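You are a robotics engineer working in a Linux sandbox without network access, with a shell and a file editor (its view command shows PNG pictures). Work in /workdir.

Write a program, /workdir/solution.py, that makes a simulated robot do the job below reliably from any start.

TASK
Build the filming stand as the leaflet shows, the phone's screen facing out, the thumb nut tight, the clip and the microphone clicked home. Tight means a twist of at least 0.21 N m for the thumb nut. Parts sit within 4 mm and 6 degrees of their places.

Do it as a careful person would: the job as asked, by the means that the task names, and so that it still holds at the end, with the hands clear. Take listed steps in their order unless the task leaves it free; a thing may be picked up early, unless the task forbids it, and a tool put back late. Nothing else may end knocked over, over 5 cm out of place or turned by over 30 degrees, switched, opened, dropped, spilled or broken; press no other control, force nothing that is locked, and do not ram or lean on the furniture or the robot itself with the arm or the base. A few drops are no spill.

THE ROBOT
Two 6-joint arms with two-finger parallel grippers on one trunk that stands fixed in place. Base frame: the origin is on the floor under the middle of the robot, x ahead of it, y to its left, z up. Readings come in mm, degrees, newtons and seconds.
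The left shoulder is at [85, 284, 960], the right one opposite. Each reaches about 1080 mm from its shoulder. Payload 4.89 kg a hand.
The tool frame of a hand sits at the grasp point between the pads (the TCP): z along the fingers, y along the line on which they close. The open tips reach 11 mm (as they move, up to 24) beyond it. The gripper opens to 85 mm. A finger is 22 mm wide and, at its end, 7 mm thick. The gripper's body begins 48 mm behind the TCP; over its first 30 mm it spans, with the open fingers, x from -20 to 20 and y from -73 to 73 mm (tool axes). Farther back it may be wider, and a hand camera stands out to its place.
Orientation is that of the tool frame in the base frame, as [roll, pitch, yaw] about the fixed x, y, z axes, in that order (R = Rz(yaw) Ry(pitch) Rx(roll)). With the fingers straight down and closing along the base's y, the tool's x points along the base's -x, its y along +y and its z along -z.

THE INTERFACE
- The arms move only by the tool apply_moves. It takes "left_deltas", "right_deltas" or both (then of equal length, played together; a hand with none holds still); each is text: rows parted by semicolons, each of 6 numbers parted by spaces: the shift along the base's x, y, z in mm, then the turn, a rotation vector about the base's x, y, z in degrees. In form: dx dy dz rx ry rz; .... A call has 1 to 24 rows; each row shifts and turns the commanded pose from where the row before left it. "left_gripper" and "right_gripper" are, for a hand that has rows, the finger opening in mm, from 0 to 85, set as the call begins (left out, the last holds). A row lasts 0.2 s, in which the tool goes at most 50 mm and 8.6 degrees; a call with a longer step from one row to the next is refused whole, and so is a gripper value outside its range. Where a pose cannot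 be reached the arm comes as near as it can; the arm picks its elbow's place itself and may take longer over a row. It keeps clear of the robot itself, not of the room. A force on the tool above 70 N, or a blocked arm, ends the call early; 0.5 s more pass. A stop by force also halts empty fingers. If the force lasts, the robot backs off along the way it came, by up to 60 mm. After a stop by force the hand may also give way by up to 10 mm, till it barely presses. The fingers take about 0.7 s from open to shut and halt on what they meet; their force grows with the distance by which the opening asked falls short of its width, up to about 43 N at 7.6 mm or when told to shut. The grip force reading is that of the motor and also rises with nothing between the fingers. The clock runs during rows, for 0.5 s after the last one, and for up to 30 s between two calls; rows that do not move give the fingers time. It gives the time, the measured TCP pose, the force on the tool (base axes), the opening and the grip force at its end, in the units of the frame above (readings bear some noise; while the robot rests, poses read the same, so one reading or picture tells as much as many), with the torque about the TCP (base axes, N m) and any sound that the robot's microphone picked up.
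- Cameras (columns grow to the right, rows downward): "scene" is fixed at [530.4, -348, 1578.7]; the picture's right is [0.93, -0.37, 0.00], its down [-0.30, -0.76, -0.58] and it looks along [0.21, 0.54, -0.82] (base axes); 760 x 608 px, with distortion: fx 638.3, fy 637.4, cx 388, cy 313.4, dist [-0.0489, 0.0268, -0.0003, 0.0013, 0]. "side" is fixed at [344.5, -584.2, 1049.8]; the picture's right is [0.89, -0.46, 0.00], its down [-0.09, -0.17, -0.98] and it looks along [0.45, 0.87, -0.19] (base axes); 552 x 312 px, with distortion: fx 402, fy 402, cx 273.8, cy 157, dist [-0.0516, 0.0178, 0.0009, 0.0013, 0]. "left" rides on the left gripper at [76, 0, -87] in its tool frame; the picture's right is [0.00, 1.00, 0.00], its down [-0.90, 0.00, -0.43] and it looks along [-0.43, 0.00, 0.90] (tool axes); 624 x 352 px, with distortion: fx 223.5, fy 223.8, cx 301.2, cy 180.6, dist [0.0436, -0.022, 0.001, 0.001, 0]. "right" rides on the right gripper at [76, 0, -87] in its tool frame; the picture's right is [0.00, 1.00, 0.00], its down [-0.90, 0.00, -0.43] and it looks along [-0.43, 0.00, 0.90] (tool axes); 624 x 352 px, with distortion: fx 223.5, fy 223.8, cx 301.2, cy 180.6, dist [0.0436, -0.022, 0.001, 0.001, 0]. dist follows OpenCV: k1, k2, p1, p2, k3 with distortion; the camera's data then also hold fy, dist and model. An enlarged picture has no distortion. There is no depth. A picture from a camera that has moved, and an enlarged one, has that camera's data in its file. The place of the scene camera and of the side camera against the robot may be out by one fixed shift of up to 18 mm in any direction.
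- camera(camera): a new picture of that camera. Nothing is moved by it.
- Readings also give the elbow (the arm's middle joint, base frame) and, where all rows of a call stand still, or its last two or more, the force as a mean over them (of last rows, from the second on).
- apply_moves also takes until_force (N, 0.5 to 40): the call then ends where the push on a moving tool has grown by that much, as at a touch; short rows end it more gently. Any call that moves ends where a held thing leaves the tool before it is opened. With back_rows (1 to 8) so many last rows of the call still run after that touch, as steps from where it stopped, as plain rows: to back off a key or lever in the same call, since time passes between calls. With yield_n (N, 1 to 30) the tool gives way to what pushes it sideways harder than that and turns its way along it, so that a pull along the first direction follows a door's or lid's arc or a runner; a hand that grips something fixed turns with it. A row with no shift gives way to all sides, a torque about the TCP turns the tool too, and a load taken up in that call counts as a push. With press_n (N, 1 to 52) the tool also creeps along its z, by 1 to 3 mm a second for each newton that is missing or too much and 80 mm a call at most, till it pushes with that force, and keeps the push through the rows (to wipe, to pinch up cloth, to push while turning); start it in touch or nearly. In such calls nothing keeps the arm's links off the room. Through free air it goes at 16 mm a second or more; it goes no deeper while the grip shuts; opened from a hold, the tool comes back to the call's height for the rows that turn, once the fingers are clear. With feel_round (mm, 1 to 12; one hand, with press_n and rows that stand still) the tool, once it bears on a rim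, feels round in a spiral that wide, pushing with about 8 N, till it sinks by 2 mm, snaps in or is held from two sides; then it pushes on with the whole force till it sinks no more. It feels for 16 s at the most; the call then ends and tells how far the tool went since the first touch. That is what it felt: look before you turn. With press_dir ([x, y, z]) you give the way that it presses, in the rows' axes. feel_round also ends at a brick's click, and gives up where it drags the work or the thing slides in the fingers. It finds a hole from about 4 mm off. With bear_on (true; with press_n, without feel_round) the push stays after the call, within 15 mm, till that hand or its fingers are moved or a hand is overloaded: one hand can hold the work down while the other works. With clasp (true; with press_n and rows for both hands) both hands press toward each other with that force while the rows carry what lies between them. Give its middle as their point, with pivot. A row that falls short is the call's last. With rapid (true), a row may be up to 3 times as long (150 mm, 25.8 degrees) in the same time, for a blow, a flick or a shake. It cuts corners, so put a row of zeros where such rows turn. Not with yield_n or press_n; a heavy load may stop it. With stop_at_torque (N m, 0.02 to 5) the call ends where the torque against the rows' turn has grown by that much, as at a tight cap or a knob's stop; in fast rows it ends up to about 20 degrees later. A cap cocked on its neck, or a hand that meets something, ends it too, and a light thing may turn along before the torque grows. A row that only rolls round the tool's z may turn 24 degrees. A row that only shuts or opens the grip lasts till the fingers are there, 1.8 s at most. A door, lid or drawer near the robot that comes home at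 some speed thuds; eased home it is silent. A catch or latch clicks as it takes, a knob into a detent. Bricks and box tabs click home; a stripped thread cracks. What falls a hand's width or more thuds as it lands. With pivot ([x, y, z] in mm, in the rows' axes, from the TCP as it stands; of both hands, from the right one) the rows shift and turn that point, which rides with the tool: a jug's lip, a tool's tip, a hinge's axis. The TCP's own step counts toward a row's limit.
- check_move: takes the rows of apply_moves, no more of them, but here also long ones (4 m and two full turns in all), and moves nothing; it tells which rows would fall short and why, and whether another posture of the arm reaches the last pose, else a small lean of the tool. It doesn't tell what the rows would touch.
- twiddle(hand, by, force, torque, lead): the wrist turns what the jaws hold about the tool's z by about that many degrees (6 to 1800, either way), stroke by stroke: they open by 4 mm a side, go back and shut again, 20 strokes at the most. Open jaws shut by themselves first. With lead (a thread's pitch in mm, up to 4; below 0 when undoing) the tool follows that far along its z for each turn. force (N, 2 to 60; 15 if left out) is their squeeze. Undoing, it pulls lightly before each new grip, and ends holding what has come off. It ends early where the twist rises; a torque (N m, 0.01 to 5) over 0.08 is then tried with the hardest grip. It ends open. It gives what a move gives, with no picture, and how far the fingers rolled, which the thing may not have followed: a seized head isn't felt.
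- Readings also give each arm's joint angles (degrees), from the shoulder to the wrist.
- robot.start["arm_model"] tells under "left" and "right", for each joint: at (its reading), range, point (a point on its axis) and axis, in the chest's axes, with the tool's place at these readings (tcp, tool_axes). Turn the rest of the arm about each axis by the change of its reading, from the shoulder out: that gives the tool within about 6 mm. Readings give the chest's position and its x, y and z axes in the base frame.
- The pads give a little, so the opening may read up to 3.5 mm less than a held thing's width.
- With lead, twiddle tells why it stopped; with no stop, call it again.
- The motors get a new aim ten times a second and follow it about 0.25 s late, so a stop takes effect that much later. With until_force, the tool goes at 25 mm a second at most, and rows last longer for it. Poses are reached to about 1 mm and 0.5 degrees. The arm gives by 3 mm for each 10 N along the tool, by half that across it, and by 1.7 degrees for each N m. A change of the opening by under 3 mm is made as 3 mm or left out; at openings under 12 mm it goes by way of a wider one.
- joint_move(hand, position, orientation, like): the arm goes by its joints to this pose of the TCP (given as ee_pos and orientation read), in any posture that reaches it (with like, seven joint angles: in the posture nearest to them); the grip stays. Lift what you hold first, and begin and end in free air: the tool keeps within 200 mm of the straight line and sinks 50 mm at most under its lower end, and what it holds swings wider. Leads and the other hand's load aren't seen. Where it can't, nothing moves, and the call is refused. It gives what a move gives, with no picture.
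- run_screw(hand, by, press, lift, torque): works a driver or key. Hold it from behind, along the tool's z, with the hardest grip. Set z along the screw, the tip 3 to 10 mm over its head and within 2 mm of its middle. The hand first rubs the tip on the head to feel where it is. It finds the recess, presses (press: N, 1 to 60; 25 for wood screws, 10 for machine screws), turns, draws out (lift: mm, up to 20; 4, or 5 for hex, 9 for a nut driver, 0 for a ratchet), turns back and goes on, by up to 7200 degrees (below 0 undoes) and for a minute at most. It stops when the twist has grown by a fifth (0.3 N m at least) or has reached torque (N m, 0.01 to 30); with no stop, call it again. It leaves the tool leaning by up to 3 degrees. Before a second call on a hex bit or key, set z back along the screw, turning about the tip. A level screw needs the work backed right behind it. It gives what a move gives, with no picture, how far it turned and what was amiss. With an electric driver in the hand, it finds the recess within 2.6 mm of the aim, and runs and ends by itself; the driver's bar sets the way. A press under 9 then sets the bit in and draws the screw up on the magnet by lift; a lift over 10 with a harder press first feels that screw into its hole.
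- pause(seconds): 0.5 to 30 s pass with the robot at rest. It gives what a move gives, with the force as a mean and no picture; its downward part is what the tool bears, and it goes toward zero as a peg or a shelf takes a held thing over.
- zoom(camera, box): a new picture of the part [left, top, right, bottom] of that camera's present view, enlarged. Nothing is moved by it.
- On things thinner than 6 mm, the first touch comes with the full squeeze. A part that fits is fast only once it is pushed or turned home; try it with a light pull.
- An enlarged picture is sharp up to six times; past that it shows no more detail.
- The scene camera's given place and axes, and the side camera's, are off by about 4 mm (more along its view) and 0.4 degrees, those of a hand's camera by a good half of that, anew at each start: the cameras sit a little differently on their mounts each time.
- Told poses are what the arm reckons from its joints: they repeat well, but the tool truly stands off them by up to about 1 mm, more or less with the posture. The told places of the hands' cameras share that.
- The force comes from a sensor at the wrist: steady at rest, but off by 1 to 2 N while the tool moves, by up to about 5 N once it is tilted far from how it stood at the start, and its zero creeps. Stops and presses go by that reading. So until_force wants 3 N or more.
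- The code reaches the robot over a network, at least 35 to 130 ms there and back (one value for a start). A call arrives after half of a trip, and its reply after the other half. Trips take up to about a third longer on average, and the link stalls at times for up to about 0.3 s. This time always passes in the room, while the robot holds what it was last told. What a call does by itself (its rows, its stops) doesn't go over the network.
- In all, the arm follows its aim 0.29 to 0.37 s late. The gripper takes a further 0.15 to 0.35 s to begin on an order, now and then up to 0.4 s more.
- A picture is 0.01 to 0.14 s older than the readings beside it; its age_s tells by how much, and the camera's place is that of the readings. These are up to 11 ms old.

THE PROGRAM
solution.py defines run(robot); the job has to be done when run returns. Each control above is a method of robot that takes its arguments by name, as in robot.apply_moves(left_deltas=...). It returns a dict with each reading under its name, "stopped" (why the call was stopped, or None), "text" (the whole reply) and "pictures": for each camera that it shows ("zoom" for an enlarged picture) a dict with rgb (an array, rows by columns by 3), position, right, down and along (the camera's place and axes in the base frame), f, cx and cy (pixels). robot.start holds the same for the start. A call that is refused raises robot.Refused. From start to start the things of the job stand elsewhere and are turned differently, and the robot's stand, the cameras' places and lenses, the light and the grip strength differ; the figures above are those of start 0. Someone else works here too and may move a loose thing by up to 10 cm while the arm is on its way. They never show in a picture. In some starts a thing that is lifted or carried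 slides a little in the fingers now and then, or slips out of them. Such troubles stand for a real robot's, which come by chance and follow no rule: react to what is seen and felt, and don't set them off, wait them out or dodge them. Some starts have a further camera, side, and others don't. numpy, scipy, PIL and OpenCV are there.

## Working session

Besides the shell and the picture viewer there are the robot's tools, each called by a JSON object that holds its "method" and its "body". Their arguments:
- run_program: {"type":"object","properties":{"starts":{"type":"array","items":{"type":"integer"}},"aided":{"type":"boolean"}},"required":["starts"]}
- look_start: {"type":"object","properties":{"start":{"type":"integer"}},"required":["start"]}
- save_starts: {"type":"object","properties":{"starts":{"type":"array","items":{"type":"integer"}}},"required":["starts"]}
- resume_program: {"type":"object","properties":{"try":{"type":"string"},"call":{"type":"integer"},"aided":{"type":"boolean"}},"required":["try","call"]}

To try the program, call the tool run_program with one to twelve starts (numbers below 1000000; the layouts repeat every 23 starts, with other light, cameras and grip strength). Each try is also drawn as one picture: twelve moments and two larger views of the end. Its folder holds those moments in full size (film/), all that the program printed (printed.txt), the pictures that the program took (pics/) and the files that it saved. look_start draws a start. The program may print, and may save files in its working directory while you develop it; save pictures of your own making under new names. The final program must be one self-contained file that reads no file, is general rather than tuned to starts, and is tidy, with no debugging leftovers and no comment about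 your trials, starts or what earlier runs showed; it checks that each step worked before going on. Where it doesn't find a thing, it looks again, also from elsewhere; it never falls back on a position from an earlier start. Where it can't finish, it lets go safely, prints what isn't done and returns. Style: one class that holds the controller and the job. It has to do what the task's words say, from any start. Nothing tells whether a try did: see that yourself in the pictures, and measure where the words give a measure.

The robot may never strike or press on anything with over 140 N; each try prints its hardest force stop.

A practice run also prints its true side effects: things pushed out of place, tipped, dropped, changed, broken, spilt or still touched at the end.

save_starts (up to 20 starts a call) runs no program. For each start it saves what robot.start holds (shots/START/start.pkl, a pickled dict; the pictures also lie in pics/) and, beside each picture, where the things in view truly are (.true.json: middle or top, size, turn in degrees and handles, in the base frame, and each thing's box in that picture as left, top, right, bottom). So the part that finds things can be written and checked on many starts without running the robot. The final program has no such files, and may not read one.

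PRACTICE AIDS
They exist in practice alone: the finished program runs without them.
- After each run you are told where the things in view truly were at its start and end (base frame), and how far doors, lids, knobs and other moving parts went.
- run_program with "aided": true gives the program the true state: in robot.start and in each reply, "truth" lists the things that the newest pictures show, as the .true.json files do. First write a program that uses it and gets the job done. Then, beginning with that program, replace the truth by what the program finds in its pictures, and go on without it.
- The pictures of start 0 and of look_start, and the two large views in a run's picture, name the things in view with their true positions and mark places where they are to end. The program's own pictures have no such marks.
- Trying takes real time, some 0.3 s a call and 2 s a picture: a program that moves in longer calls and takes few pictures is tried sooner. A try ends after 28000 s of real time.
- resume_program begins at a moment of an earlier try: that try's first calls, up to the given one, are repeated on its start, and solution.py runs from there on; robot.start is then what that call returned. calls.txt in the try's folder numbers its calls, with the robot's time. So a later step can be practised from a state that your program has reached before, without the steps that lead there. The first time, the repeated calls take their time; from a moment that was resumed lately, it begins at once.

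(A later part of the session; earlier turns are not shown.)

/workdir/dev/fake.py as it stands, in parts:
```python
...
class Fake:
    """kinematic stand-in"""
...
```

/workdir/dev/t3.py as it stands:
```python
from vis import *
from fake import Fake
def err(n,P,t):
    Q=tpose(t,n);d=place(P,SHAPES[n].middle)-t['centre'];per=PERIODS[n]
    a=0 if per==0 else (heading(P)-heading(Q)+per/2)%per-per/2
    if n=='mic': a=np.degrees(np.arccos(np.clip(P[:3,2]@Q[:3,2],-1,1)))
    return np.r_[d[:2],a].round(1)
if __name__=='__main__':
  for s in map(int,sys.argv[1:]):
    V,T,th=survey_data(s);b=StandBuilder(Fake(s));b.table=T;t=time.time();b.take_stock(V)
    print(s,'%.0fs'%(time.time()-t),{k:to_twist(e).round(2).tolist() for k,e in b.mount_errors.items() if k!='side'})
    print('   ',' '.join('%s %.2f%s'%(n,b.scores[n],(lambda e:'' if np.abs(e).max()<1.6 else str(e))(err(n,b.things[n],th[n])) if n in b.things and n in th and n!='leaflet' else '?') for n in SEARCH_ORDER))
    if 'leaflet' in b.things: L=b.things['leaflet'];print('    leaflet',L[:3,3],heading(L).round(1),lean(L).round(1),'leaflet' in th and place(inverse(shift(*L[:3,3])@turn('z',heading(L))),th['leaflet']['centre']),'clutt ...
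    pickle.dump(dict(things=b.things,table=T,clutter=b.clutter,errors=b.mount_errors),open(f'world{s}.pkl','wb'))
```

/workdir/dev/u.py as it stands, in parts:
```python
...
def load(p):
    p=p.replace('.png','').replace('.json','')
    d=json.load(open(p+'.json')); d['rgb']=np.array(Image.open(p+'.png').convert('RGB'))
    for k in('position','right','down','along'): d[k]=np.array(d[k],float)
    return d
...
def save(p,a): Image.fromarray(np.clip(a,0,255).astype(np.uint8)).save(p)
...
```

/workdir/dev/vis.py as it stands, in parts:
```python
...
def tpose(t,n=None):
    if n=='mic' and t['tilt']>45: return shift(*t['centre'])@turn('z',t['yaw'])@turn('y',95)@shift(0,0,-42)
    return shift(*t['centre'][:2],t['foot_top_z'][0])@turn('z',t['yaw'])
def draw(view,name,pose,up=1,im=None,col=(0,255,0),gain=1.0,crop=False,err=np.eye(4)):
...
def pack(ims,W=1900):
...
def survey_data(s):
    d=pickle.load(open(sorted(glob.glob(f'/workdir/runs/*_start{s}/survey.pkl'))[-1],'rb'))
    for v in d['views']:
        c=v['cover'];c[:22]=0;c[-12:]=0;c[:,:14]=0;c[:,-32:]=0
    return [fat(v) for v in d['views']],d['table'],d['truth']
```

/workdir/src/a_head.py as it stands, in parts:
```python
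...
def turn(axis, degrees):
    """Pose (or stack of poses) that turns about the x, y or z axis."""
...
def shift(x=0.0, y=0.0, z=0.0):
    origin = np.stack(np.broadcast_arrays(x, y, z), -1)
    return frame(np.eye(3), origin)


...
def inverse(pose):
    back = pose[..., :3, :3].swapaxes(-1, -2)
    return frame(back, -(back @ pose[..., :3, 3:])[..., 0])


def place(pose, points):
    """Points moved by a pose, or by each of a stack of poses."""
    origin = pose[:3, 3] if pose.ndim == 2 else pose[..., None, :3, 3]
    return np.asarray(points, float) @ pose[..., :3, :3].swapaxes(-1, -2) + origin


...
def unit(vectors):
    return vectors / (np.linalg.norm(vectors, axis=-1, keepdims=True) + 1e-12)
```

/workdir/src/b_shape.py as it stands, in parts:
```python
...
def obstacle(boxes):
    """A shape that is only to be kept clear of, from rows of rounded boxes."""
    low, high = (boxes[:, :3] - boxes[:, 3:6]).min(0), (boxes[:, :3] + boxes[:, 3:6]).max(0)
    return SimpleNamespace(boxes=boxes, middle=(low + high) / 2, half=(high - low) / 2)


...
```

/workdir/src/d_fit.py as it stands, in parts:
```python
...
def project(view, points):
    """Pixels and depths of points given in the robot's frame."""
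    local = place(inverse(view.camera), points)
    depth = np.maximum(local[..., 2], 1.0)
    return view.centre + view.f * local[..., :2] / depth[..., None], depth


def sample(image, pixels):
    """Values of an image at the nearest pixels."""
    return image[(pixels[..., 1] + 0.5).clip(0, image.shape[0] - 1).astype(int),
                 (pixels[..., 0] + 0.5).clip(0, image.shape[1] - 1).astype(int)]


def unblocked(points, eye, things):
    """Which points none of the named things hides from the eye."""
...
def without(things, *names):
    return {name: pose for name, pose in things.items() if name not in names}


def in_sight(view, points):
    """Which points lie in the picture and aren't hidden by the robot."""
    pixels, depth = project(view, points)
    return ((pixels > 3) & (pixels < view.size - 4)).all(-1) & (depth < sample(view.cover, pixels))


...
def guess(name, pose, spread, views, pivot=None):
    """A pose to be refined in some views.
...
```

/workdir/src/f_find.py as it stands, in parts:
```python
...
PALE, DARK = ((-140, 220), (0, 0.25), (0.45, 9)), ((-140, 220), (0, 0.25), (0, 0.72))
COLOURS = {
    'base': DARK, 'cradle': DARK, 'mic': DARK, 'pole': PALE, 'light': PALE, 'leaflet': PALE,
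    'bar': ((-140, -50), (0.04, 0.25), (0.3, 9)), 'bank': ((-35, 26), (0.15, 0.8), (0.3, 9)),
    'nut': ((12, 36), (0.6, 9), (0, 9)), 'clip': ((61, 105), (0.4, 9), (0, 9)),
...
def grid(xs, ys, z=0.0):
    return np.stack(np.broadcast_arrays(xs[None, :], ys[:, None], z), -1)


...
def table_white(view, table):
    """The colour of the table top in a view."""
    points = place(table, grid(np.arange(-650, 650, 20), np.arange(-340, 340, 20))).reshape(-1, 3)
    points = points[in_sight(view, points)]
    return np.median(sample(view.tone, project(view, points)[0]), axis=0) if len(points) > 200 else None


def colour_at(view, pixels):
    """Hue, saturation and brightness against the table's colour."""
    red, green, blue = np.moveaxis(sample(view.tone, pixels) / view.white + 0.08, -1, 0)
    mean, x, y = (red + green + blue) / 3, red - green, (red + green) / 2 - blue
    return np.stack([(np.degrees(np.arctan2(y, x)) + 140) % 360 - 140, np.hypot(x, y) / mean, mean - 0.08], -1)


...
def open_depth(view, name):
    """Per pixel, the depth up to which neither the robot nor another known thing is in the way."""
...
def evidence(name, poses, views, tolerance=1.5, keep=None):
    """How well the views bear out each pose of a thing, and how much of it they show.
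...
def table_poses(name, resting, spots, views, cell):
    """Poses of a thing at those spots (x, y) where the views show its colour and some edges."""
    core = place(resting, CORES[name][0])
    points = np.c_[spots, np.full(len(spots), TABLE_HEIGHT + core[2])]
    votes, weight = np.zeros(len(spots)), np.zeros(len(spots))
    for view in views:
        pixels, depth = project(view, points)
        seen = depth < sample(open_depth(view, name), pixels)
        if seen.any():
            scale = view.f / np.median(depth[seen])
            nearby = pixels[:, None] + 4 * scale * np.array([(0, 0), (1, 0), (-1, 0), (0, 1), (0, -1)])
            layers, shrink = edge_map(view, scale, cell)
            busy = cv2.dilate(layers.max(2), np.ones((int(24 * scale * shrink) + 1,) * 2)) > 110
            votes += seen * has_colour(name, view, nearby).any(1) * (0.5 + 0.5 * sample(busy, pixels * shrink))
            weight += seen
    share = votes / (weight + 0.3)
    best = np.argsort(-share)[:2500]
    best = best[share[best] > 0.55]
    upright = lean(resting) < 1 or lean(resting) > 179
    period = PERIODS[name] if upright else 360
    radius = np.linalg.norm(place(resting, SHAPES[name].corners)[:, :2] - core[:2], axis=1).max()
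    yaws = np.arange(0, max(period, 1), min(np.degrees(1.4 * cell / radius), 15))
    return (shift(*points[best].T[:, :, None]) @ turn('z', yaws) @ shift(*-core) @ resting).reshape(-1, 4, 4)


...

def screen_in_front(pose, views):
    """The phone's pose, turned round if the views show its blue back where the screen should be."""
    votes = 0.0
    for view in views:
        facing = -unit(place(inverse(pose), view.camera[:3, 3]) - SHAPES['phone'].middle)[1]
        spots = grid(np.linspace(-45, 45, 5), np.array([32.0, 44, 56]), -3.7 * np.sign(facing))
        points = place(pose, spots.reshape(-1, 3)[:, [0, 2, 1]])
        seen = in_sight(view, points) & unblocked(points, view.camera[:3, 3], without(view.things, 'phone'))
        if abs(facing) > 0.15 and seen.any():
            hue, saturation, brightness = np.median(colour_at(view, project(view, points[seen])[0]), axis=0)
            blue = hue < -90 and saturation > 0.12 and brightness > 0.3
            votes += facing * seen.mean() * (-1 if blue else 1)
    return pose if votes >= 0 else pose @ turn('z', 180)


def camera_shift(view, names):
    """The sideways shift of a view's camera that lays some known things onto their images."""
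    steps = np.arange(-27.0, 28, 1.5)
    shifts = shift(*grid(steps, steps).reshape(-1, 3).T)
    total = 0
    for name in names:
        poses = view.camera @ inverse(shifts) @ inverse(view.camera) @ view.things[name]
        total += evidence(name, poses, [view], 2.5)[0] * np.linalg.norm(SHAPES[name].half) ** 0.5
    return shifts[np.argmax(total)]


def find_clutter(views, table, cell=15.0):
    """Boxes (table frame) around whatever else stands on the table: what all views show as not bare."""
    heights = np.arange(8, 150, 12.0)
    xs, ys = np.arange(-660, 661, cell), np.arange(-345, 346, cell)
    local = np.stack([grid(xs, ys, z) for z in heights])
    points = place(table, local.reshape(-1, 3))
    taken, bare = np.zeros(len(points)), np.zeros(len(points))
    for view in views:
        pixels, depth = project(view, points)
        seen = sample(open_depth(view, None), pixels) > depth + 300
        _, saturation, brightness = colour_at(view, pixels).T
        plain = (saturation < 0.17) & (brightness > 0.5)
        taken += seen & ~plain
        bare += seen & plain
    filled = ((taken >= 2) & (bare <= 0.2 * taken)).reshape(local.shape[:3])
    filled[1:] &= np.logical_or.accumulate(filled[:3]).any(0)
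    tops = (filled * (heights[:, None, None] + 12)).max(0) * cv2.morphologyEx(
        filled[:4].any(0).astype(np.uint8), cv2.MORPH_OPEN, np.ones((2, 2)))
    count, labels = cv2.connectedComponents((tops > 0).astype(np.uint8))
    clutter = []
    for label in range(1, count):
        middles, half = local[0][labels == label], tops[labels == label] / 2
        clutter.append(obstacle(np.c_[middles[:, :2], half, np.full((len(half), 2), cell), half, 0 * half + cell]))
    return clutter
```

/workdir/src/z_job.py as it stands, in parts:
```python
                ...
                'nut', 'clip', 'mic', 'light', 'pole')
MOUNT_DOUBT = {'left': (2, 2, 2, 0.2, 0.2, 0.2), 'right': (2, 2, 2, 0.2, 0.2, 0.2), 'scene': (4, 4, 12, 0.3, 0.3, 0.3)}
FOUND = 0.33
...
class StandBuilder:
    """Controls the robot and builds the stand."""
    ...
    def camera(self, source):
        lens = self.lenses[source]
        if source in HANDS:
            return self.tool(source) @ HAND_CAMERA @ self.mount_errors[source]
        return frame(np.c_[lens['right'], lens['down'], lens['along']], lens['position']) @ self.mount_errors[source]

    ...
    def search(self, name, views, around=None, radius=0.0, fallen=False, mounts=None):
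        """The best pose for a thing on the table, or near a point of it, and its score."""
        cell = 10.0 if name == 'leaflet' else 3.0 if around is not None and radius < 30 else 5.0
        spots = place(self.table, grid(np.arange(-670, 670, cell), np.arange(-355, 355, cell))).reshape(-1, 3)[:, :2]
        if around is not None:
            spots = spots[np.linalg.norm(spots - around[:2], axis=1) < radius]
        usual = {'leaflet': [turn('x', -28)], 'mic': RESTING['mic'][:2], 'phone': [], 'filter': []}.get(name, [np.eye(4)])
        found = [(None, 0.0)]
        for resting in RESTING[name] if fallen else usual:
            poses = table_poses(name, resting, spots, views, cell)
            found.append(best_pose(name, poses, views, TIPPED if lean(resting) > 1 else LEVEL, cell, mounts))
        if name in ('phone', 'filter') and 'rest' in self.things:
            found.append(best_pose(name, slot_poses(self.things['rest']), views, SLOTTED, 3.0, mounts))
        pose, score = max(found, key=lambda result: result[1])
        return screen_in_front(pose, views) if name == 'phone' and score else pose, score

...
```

View /workdir/dev/leaf.png

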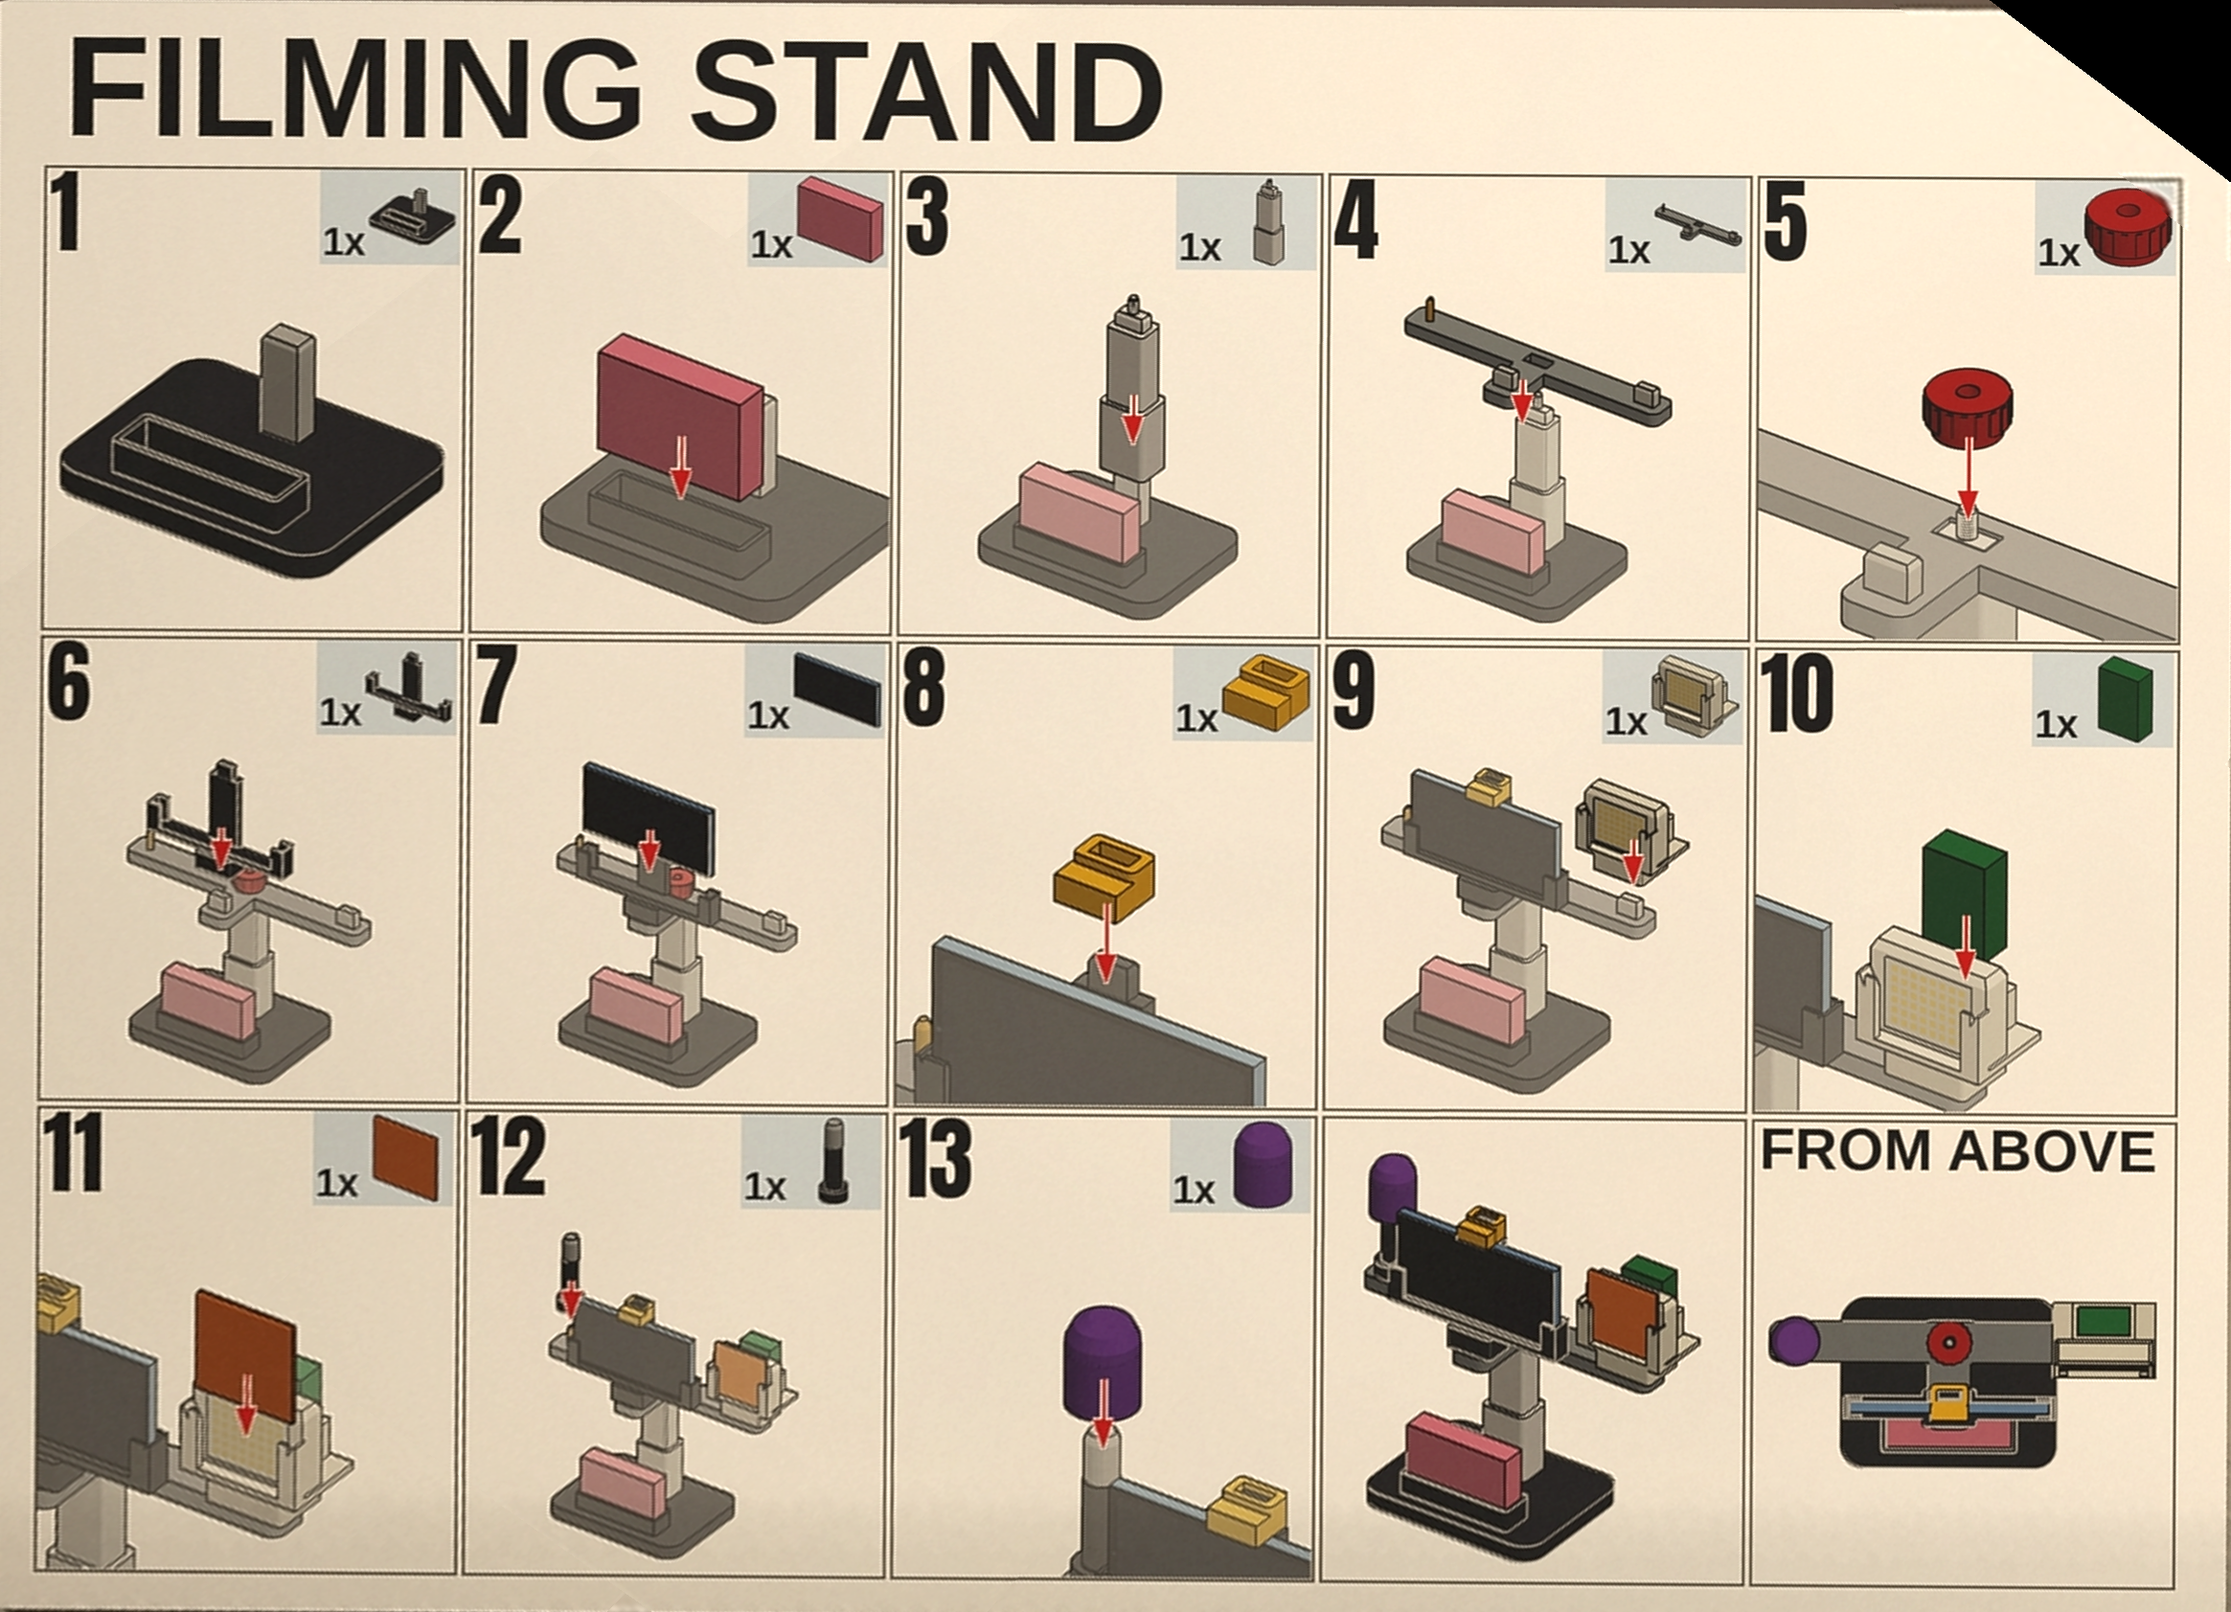

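View /workdir/start0/pics/000_scene.png

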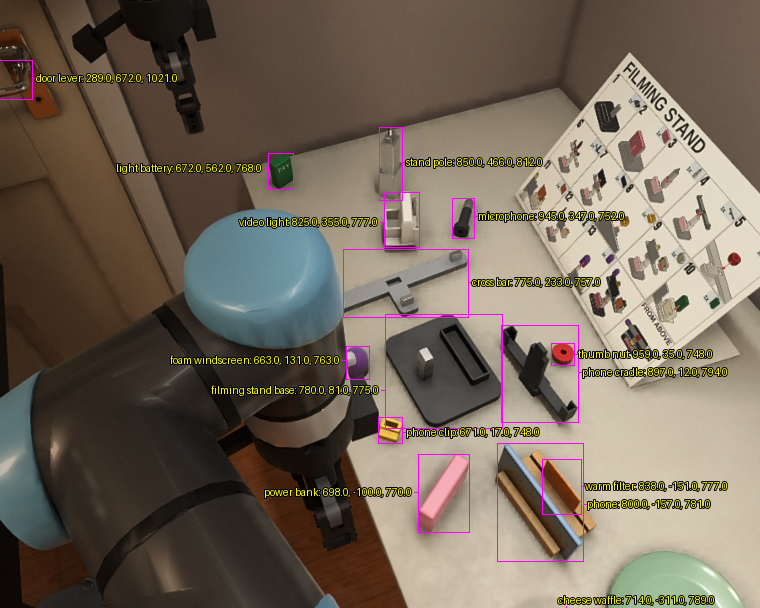

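```bash
cd /workdir && python - <<'EOF'
import re
p='src/f_find.py'; s=open(p).read()
s=s.replace("""    'base': DARK, 'cradle': DARK, 'mic': DARK, 'pole': PALE, 'light': PALE, 'leaflet': PALE,
""","""    'base': DARK, 'cradle': DARK, 'mic': DARK, 'pole': PALE, 'leaflet': PALE,
    'light': ((-140, 220), (0, 0.7), (0.2, 9)),
""")
s=s.replace("best = np.argsort(-share)[:2500]","best = np.argsort(-share)[:4000]")
a=s.index("def screen_in_front"); b=s.index("def camera_shift")
s=s[:a]+'''def screen_votes(pose, view):
    """From 1, where a view plainly shows the phone's screen to be in front, to -1 for its blue back."""
    eye = view.camera[:3, 3]
    facing = -unit(place(inverse(pose), eye) - SHAPES['phone'].middle)[1]
    spots = grid(np.linspace(-66, 66, 12), np.linspace(30, 63, 5), -3.7 * np.sign(facing))
    points = place(pose, spots.reshape(-1, 3)[:, [0, 2, 1]])
    seen = in_sight(view, points) & unblocked(points, eye, without(view.things, 'phone'))
    if abs(facing) < 0.35 or seen.mean() < 0.3:
        return 0.0
    red, _, blue = (sample(view.tone, project(view, points[seen])[0]) / view.white).T
    return facing * seen.mean() * np.clip(1 - np.percentile(blue - red, 80) / 0.03, -1, 1)


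'''+s[b:]
a=s.index("def find_clutter")
s=s[:a]+'''def find_clutter(views, table, cell=10.0):
    """Boxes (table frame) around whatever else stands on the table: what all views show as not bare."""
    heights = np.arange(8, 150, 12.0)
    local = np.stack([grid(np.arange(-650, 651, cell), np.arange(-340, 341, cell), z) for z in heights])
    points = place(table, local.reshape(-1, 3))
    taken, bare = np.zeros(len(points)), np.zeros(len(points))
    for view in views:
        pixels, depth = project(view, points)
        eye = place(inverse(table), view.camera[:3, 3])
        behind = eye + (local - eye) * eye[2] / (eye[2] - local[..., 2:])
        on_table = (np.abs(behind[..., :2]) < SHAPES['table'].half[:2] - 15).all(-1).ravel()
        seen = on_table & (sample(open_depth(view, None), pixels) > depth + 300)
        _, saturation, brightness = colour_at(view, pixels).T
        plain = (saturation < 0.17) & (brightness > 0.5)
        taken += seen & ~plain
        bare += seen & plain
    filled = ((taken >= 2) & (bare <= 0.2 * taken)).reshape(local.shape[:3])
    tops = (filled * (heights[:, None, None] + 12)).max(0) * filled[:4].any(0)
    count, labels = cv2.connectedComponents((tops > 0).astype(np.uint8))
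    clutter = []
    for label in range(1, count):
        middles, half = local[0][labels == label], tops[labels == label] / 2
        if filled[:, labels == label].sum() >= 25:
            sizes = np.full((len(half), 2), cell)
            clutter.append(obstacle(np.c_[middles[:, :2], half, sizes, half, sizes[:, 0]]))
    return clutter
'''
open(p,'w').write(s)
p='src/z_job.py'; s=open(p).read()
s=s.replace("MOUNT_DOUBT = {'left': (2, 2, 2, 0.2, 0.2, 0.2), 'right': (2, 2, 2, 0.2, 0.2, 0.2),","MOUNT_DOUBT = {'left': (2, 2, 4.5, 0.2, 0.2, 0.2), 'right': (2, 2, 4.5, 0.2, 0.2, 0.2),")
s=s.replace("[turn('x', -28)]","[shift(z=3) @ turn('x', -29.5)]")
s=s.replace("""        pose, score = max(found, key=lambda result: result[1])
        return screen_in_front(pose, views) if name == 'phone' and score else pose, score""","""        return max(found, key=lambda result: result[1])""")
open(p,'w').write(s)
EOF
cd dev; export OMP_NUM_THREADS=1; (python t3.py 0 2 4 6 8 10 > o1.txt 2>&1 &) ; python t3.py 1 3 5 7 9 11 > o2.txt 2>&1; sleep 15; cat o1.txt o2.txt | grep -v "^[0-9]* [0-9]*s {xx" | cut -c1-420
```

```text
0 33s {'scene': [-1.86, -8.4, 10.98, -0.31, -0.33, 0.12], 'right': [-0.34, 0.62, 1.97, -0.06, -0.07, 0.04], 'left': [-2.05, 2.22, 0.88, -0.23, 0.15, -0.11]}
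    leaflet 0.65? base 0.71 bar 0.60 rest 0.38 phone 0.58 filter 0.61 bank 0.63 cradle 0.58 battery 0.78 foam 0.82 nut 0.67 clip 0.65 mic 0.71 light 0.61 pole 0.54[ 0.3 -2.1 -0.4]
    leaflet [1038.92  157.96  744.  ] -94.5 30.4 [ -1.7   97.24 129.  ] clutter [([260.0, -245.0, 76.0], [40.0, 55.0, 76.0]), ([325.0, -245.0, 76.0], [25.0, 55.0, 76.0]), ([300.0, -65.0, 76.0], [90.0, 85.0, 76.0])]
2 31s {'scene': [0.25, 5.74, 9.26, 0.2, 0.0, 0.17], 'right': [2.73, 2.09, 0.12, -0.08, 0.03, 0.09], 'left': [1.54, -0.23, -1.51, -0.02, 0.11, -0.01]}
    leaflet 0.77? base 0.68 bar 0.61 rest 0.44[  -0.1    0.9 -179.9] phone 0.62[  -0.2    0.3 -179.8] filter 0.62 bank 0.69 cradle 0.64 battery 0.84 foam 0.83 nut 0.72 clip 0.63 mic 0.74 light 0.59 pole 0.52
    leaflet [ 744.99 -753.18  743.8 ] -134.6 29.3 [  1.32  96.75 129.2 ] clutter [([260.0, -245.0, 76.0], [20.0, 55.0, 76.0]), ([335.0, -245.0, 76.0], [25.0, 55.0, 76.0]), ([455.0, -215.0, 34.0], [25.0, 25.0, 34.0]), ([300.0, -60.0, 70.0], [90.0, 90.0, 70.0]), ([565.0, -60.0, 46.0], [75.0, 50.0, 46.0]), ([460.0, -35.0, 76.0], [40.0, 35.0, 76.0])]
4 32s {'scene': [-0.39, 12.49, 5.02, 0.38, 0.08, 0.31], 'right': [1.29, -0.82, -0.45, -0.21, -0.03, 0.13], 'left': [-0.06, 2.83, -0.05, -0.01, -0.24, -0.04]}
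    leaflet 0.82? base 0.70 bar 0.68 rest 0.45 phone 0.59 filter 0.62[-1.8 -1.1  0.5] bank 0.62 cradle 0.60[-1.6 -0.4 -0.4] battery 0.75 foam 0.81 nut 0.73 clip 0.56 mic 0.63 light 0.62 pole 0.59
    leaflet [1019.38  102.39  744.27] -93.0 29.9 [  0.2   97.76 128.73] clutter [([290.0, -245.0, 76.0], [60.0, 55.0, 76.0]), ([515.0, -190.0, 64.0], [105.0, 80.0, 64.0]), ([300.0, -60.0, 76.0], [90.0, 90.0, 76.0]), ([505.0, -65.0, 52.0], [85.0, 55.0, 52.0]), ([-30.0, 245.0, 34.0], [50.0, 35.0, 34.0])]
6 34s {'scene': [5.73, 5.07, 6.16, -0.58, -0.09, 0.37], 'right': [1.49, 1.18, -1.99, 0.03, -0.16, -0.05], 'left': [1.47, -1.35, -0.55, -0.23, 0.1, 0.1]}
    leaflet 0.62? base 0.71 bar 0.64 rest 0.47 phone 0.55[   1.     0.1 -179.9] filter 0.57 bank 0.55[1.6 0.8 0.6] cradle 0.56 battery 0.67 foam 0.81 nut 0.60 clip 0.50 mic 0.60 light 0.57 pole 0.56
    leaflet [1056.09  176.89  743.81] -87.7 30.3 [  1.85  98.91 129.19] clutter [([270.0, -245.0, 76.0], [30.0, 55.0, 76.0]), ([330.0, -245.0, 76.0], [30.0, 55.0, 76.0]), ([300.0, -85.0, 76.0], [90.0, 75.0, 76.0]), ([470.0, -40.0, 34.0], [40.0, 40.0, 34.0]), ([-80.0, 250.0, 40.0], [50.0, 70.0, 40.0])]
8 30s {'scene': [-4.42, 1.81, 6.88, 0.11, 0.39, 0.09], 'right': [2.16, 0.06, -2.09, -0.25, -0.25, 0.0], 'left': [1.91, -2.35, -8.2, -0.18, -0.12, 0.05]}
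    leaflet 0.61? base 0.70 bar 0.67 rest 0.46 phone 0.58[  -0.8   -0.2 -179.7] filter 0.58 bank 0.66 cradle 0.65 battery 0.75 foam 0.79 nut 0.68 clip 0.60[-0.3 -0.5  1.6] mic 0.69 light 0.61 pole 0.59
    leaflet [1113.63   61.63  745.27] -85.7 30.3 False clutter [([310.0, -230.0, 76.0], [70.0, 60.0, 76.0]), ([450.0, -215.0, 34.0], [30.0, 35.0, 34.0]), ([280.0, -60.0, 76.0], [60.0, 100.0, 76.0])]
10 26s {'scene': [4.14, 10.82, -2.97, 0.03, -0.15, 0.23], 'right': [-1.77, 1.56, 4.16, 0.01, -0.31, -0.06], 'left': [-0.51, -0.68, -3.46, 0.1, -0.15, 0.1]}
    leaflet 0.74? base 0.63 bar 0.54 rest 0.42 phone 0.41[  -0.4   -0.2 -180. ] filter 0.46 bank 0.43 cradle 0.37 battery 0.52 foam 0.53 nut 0.53 clip 0.44 mic 0.64 light 0.58 pole 0.53
    leaflet [ 728.21 -776.78  742.82] -137.5 29.8 [ -0.98  93.39 130.18] clutter [([320.0, -250.0, 76.0], [60.0, 60.0, 76.0]), ([475.0, -225.0, 58.0], [35.0, 35.0, 58.0]), ([555.0, -185.0, 28.0], [35.0, 35.0, 28.0]), ([310.0, -60.0, 76.0], [90.0, 90.0, 76.0]), ([580.0, -60.0, 34.0], [60.0, 50.0, 34.0]), ([475.0, -35.0, 58.0], [35.0, 35.0, 58.0]), ([60.0, 220.0, 70.0], [60.0, 110.0, 70.0])]
1 29s {'scene': [4.12, 0.97, 8.9, 0.41, -0.07, -0.47], 'right': [2.09, 0.42, 5.85, -0.24, -0.12, 0.0], 'left': [0.62, 1.85, 8.17, -0.06, -0.25, -0.0]}
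    leaflet 0.82? base 0.56 bar 0.50[ 308.9 -195.7   86.4] rest 0.41[ -1.    0.4 179.3] phone 0.51[  0.4   0.7 180. ] filter 0.59 bank 0.50 cradle 0.47 battery 0.51 foam 0.53 nut 0.49 clip 0.47 mic 0.58 light 0.54 pole 0.57
    leaflet [1067.16  146.71  744.42] -93.8 30.0 [  1.27  96.14 128.58] clutter [([300.0, -230.0, 76.0], [60.0, 60.0, 76.0]), ([455.0, -215.0, 76.0], [35.0, 45.0, 76.0]), ([565.0, -185.0, 76.0], [45.0, 55.0, 76.0]), ([295.0, -60.0, 64.0], [85.0, 90.0, 64.0]), ([565.0, -45.0, 46.0], [55.0, 65.0, 46.0]), ([455.0, -20.0, 34.0], [35.0, 50.0, 34.0])]
3 32s {'scene': [-1.44, 13.58, 3.02, 0.12, -0.08, 0.09], 'right': [-1.37, -0.27, -3.9, -0.16, -0.17, 0.08], 'left': [-0.72, 1.55, 4.51, -0.15, 0.09, -0.4]}
    leaflet 0.76? base 0.64 bar 0.65 rest 0.37[ -0.5   0.1 180. ] phone 0.55[   0.6    0.  -179.7] filter 0.46 bank 0.46 cradle 0.57 battery 0.63 foam 0.63 nut 0.65 clip 0.54 mic 0.59 light 0.56 pole 0.57
    leaflet [1056.72   53.9   744.81] -90.6 29.9 [ -2.02  95.27 128.19] clutter [([315.0, -240.0, 76.0], [75.0, 60.0, 76.0]), ([460.0, -220.0, 46.0], [30.0, 30.0, 46.0]), ([320.0, -70.0, 70.0], [100.0, 100.0, 70.0]), ([10.0, 195.0, 34.0], [40.0, 65.0, 34.0])]
5 32s {'scene': [-0.38, 7.22, 14.21, -0.17, 0.19, 0.18], 'right': [0.21, 2.32, 1.63, -0.09, -0.27, -0.09], 'left': [2.28, 1.48, -0.44, 0.16, 0.15, 0.12]}
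    leaflet 0.66? base 0.68 bar 0.61 rest 0.47 phone 0.68 filter 0.66 bank 0.64 cradle 0.61 battery 0.84 foam 0.64 nut 0.69 clip 0.66 mic 0.68 light 0.59 pole 0.60
    leaflet [998.04 139.44 744.76] -89.8 29.4 [  0.72  96.96 128.24] clutter [([275.0, -245.0, 70.0], [35.0, 55.0, 70.0]), ([335.0, -245.0, 76.0], [25.0, 55.0, 76.0]), ([300.0, -65.0, 76.0], [80.0, 95.0, 76.0]), ([-20.0, 150.0, 46.0], [60.0, 100.0, 46.0])]
7 32s {'scene': [-2.65, 9.3, 13.28, 0.25, 0.19, 0.0], 'right': [-3.13, -0.67, 0.69, 0.13, -0.05, 0.18], 'left': [1.73, 0.34, 0.31, -0.11, 0.16, 0.05]}
    leaflet 0.81? base 0.72 bar 0.61 rest 0.44 phone 0.59 filter 0.67 bank 0.64 cradle 0.63 battery 0.86 foam 0.84 nut 0.73 clip 0.54 mic 0.64 light 0.59 pole 0.58
    leaflet [ 830.2  -652.73  744.51] -136.6 29.7 [  1.24  94.17 128.49] clutter [([350.0, -245.0, 76.0], [30.0, 55.0, 76.0]), ([270.0, -240.0, 76.0], [20.0, 50.0, 76.0]), ([305.0, -75.0, 46.0], [85.0, 75.0, 46.0]), ([565.0, -45.0, 40.0], [75.0, 45.0, 40.0]), ([470.0, -35.0, 70.0], [40.0, 35.0, 70.0]), ([-110.0, 220.0, 40.0], [50.0, 80.0, 40.0])]
9 31s {'scene': [-2.6, 4.16, 12.66, -0.25, -0.13, 0.01], 'right': [-1.09, 0.51, -5.23, 0.09, 0.09, -0.06], 'left': [0.8, 1.73, 2.07, 0.13, 0.05, 0.04]}
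    leaflet 0.58? base 0.77 bar 0.65 rest 0.49 phone 0.56[  0.6  -0.1 179.6] filter 0.58 bank 0.66 cradle 0.64 battery 0.84 foam 0.79 nut 0.65 clip 0.65 mic 0.65 light 0.59 pole 0.53
    leaflet [ 825.3  -620.48  745.11] -131.2 29.7 [ -0.05  96.53 127.89] clutter [([340.0, -255.0, 64.0], [40.0, 65.0, 64.0]), ([275.0, -250.0, 76.0], [35.0, 60.0, 76.0]), ([465.0, -220.0, 64.0], [45.0, 40.0, 64.0]), ([285.0, -60.0, 46.0], [75.0, 90.0, 46.0]), ([525.0, -55.0, 52.0], [115.0, 55.0, 52.0])]
11 28s {'scene': [-0.82, 5.47, 7.43, 0.02, -0.31, 0.23], 'right': [1.37, 0.0, -0.34, 0.05, -0.19, -0.1], 'left': [1.8, 1.53, 1.53, -0.36, -0.02, -0.03]}
    leaflet 0.73? base 0.69 bar 0.57 rest 0.39[  0.3   1.2 179.7] phone 0.40[-3.  -0.1 -3.4] filter 0.56 bank 0.66 cradle 0.57 battery 0.72 foam 0.70 nut 0.69 clip 0.59 mic 0.62 light 0.56 pole 0.53
    leaflet [1071.33   56.94  746.56] -88.7 29.7 [ -1.88  96.74 126.44] clutter [([270.0, -245.0, 76.0], [30.0, 55.0, 76.0]), ([340.0, -240.0, 76.0], [30.0, 60.0, 76.0]), ([450.0, -220.0, 34.0], [30.0, 30.0, 34.0]), ([280.0, -65.0, 76.0], [70.0, 85.0, 76.0])]
```

```bash
cd /workdir/dev && export OMP_NUM_THREADS=1 && cat > t6.py <<'EOF'
from t3 import *
s=1
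V,T,th=survey_data(s);b=StandBuilder(Fake(s));b.table=T
w=pickle.load(open(f'world{s}.pkl','rb'))
for v in V: v.things=b.things;v.white=table_white(v,T);v.white=np.array([180,169,150.]) if v.white is None else v.white
b.things.update({k:w['things'][k] for k in('leaflet','base')})
views=V[:0:-1]
Q=tpose(th['bar'])
for P in (Q,w['things']['bar']):
    g=guess('bar',P,LEVEL,views);fit([g],MOUNT_DOUBT,reach=5)
    print([np.round(evidence('bar',X[None],views,t),2).ravel() for X in (P,g.pose) for t in (4,2.5)],g.support)
ims=[]
for v in V[3:]:
    im=draw(v,'bar',Q);im=draw(v,'bar',w['things']['bar'],im=im,col=(255,0,0));ims.append(cv2.resize(im,None,fx=.6,fy=.6))
save('v.png',pack(ims,1500))
EOF
python t6.py
```

```text
[array([0.49, 4.85]), array([0.44, 4.85]), array([0.51, 4.9 ]), array([0.46, 4.9 ])] 0.4260999285576614
[array([0.35, 0.25]), array([0.32, 0.25]), array([0.31, 0.23]), array([0.23, 0.23])] 0.5896256836176142
```

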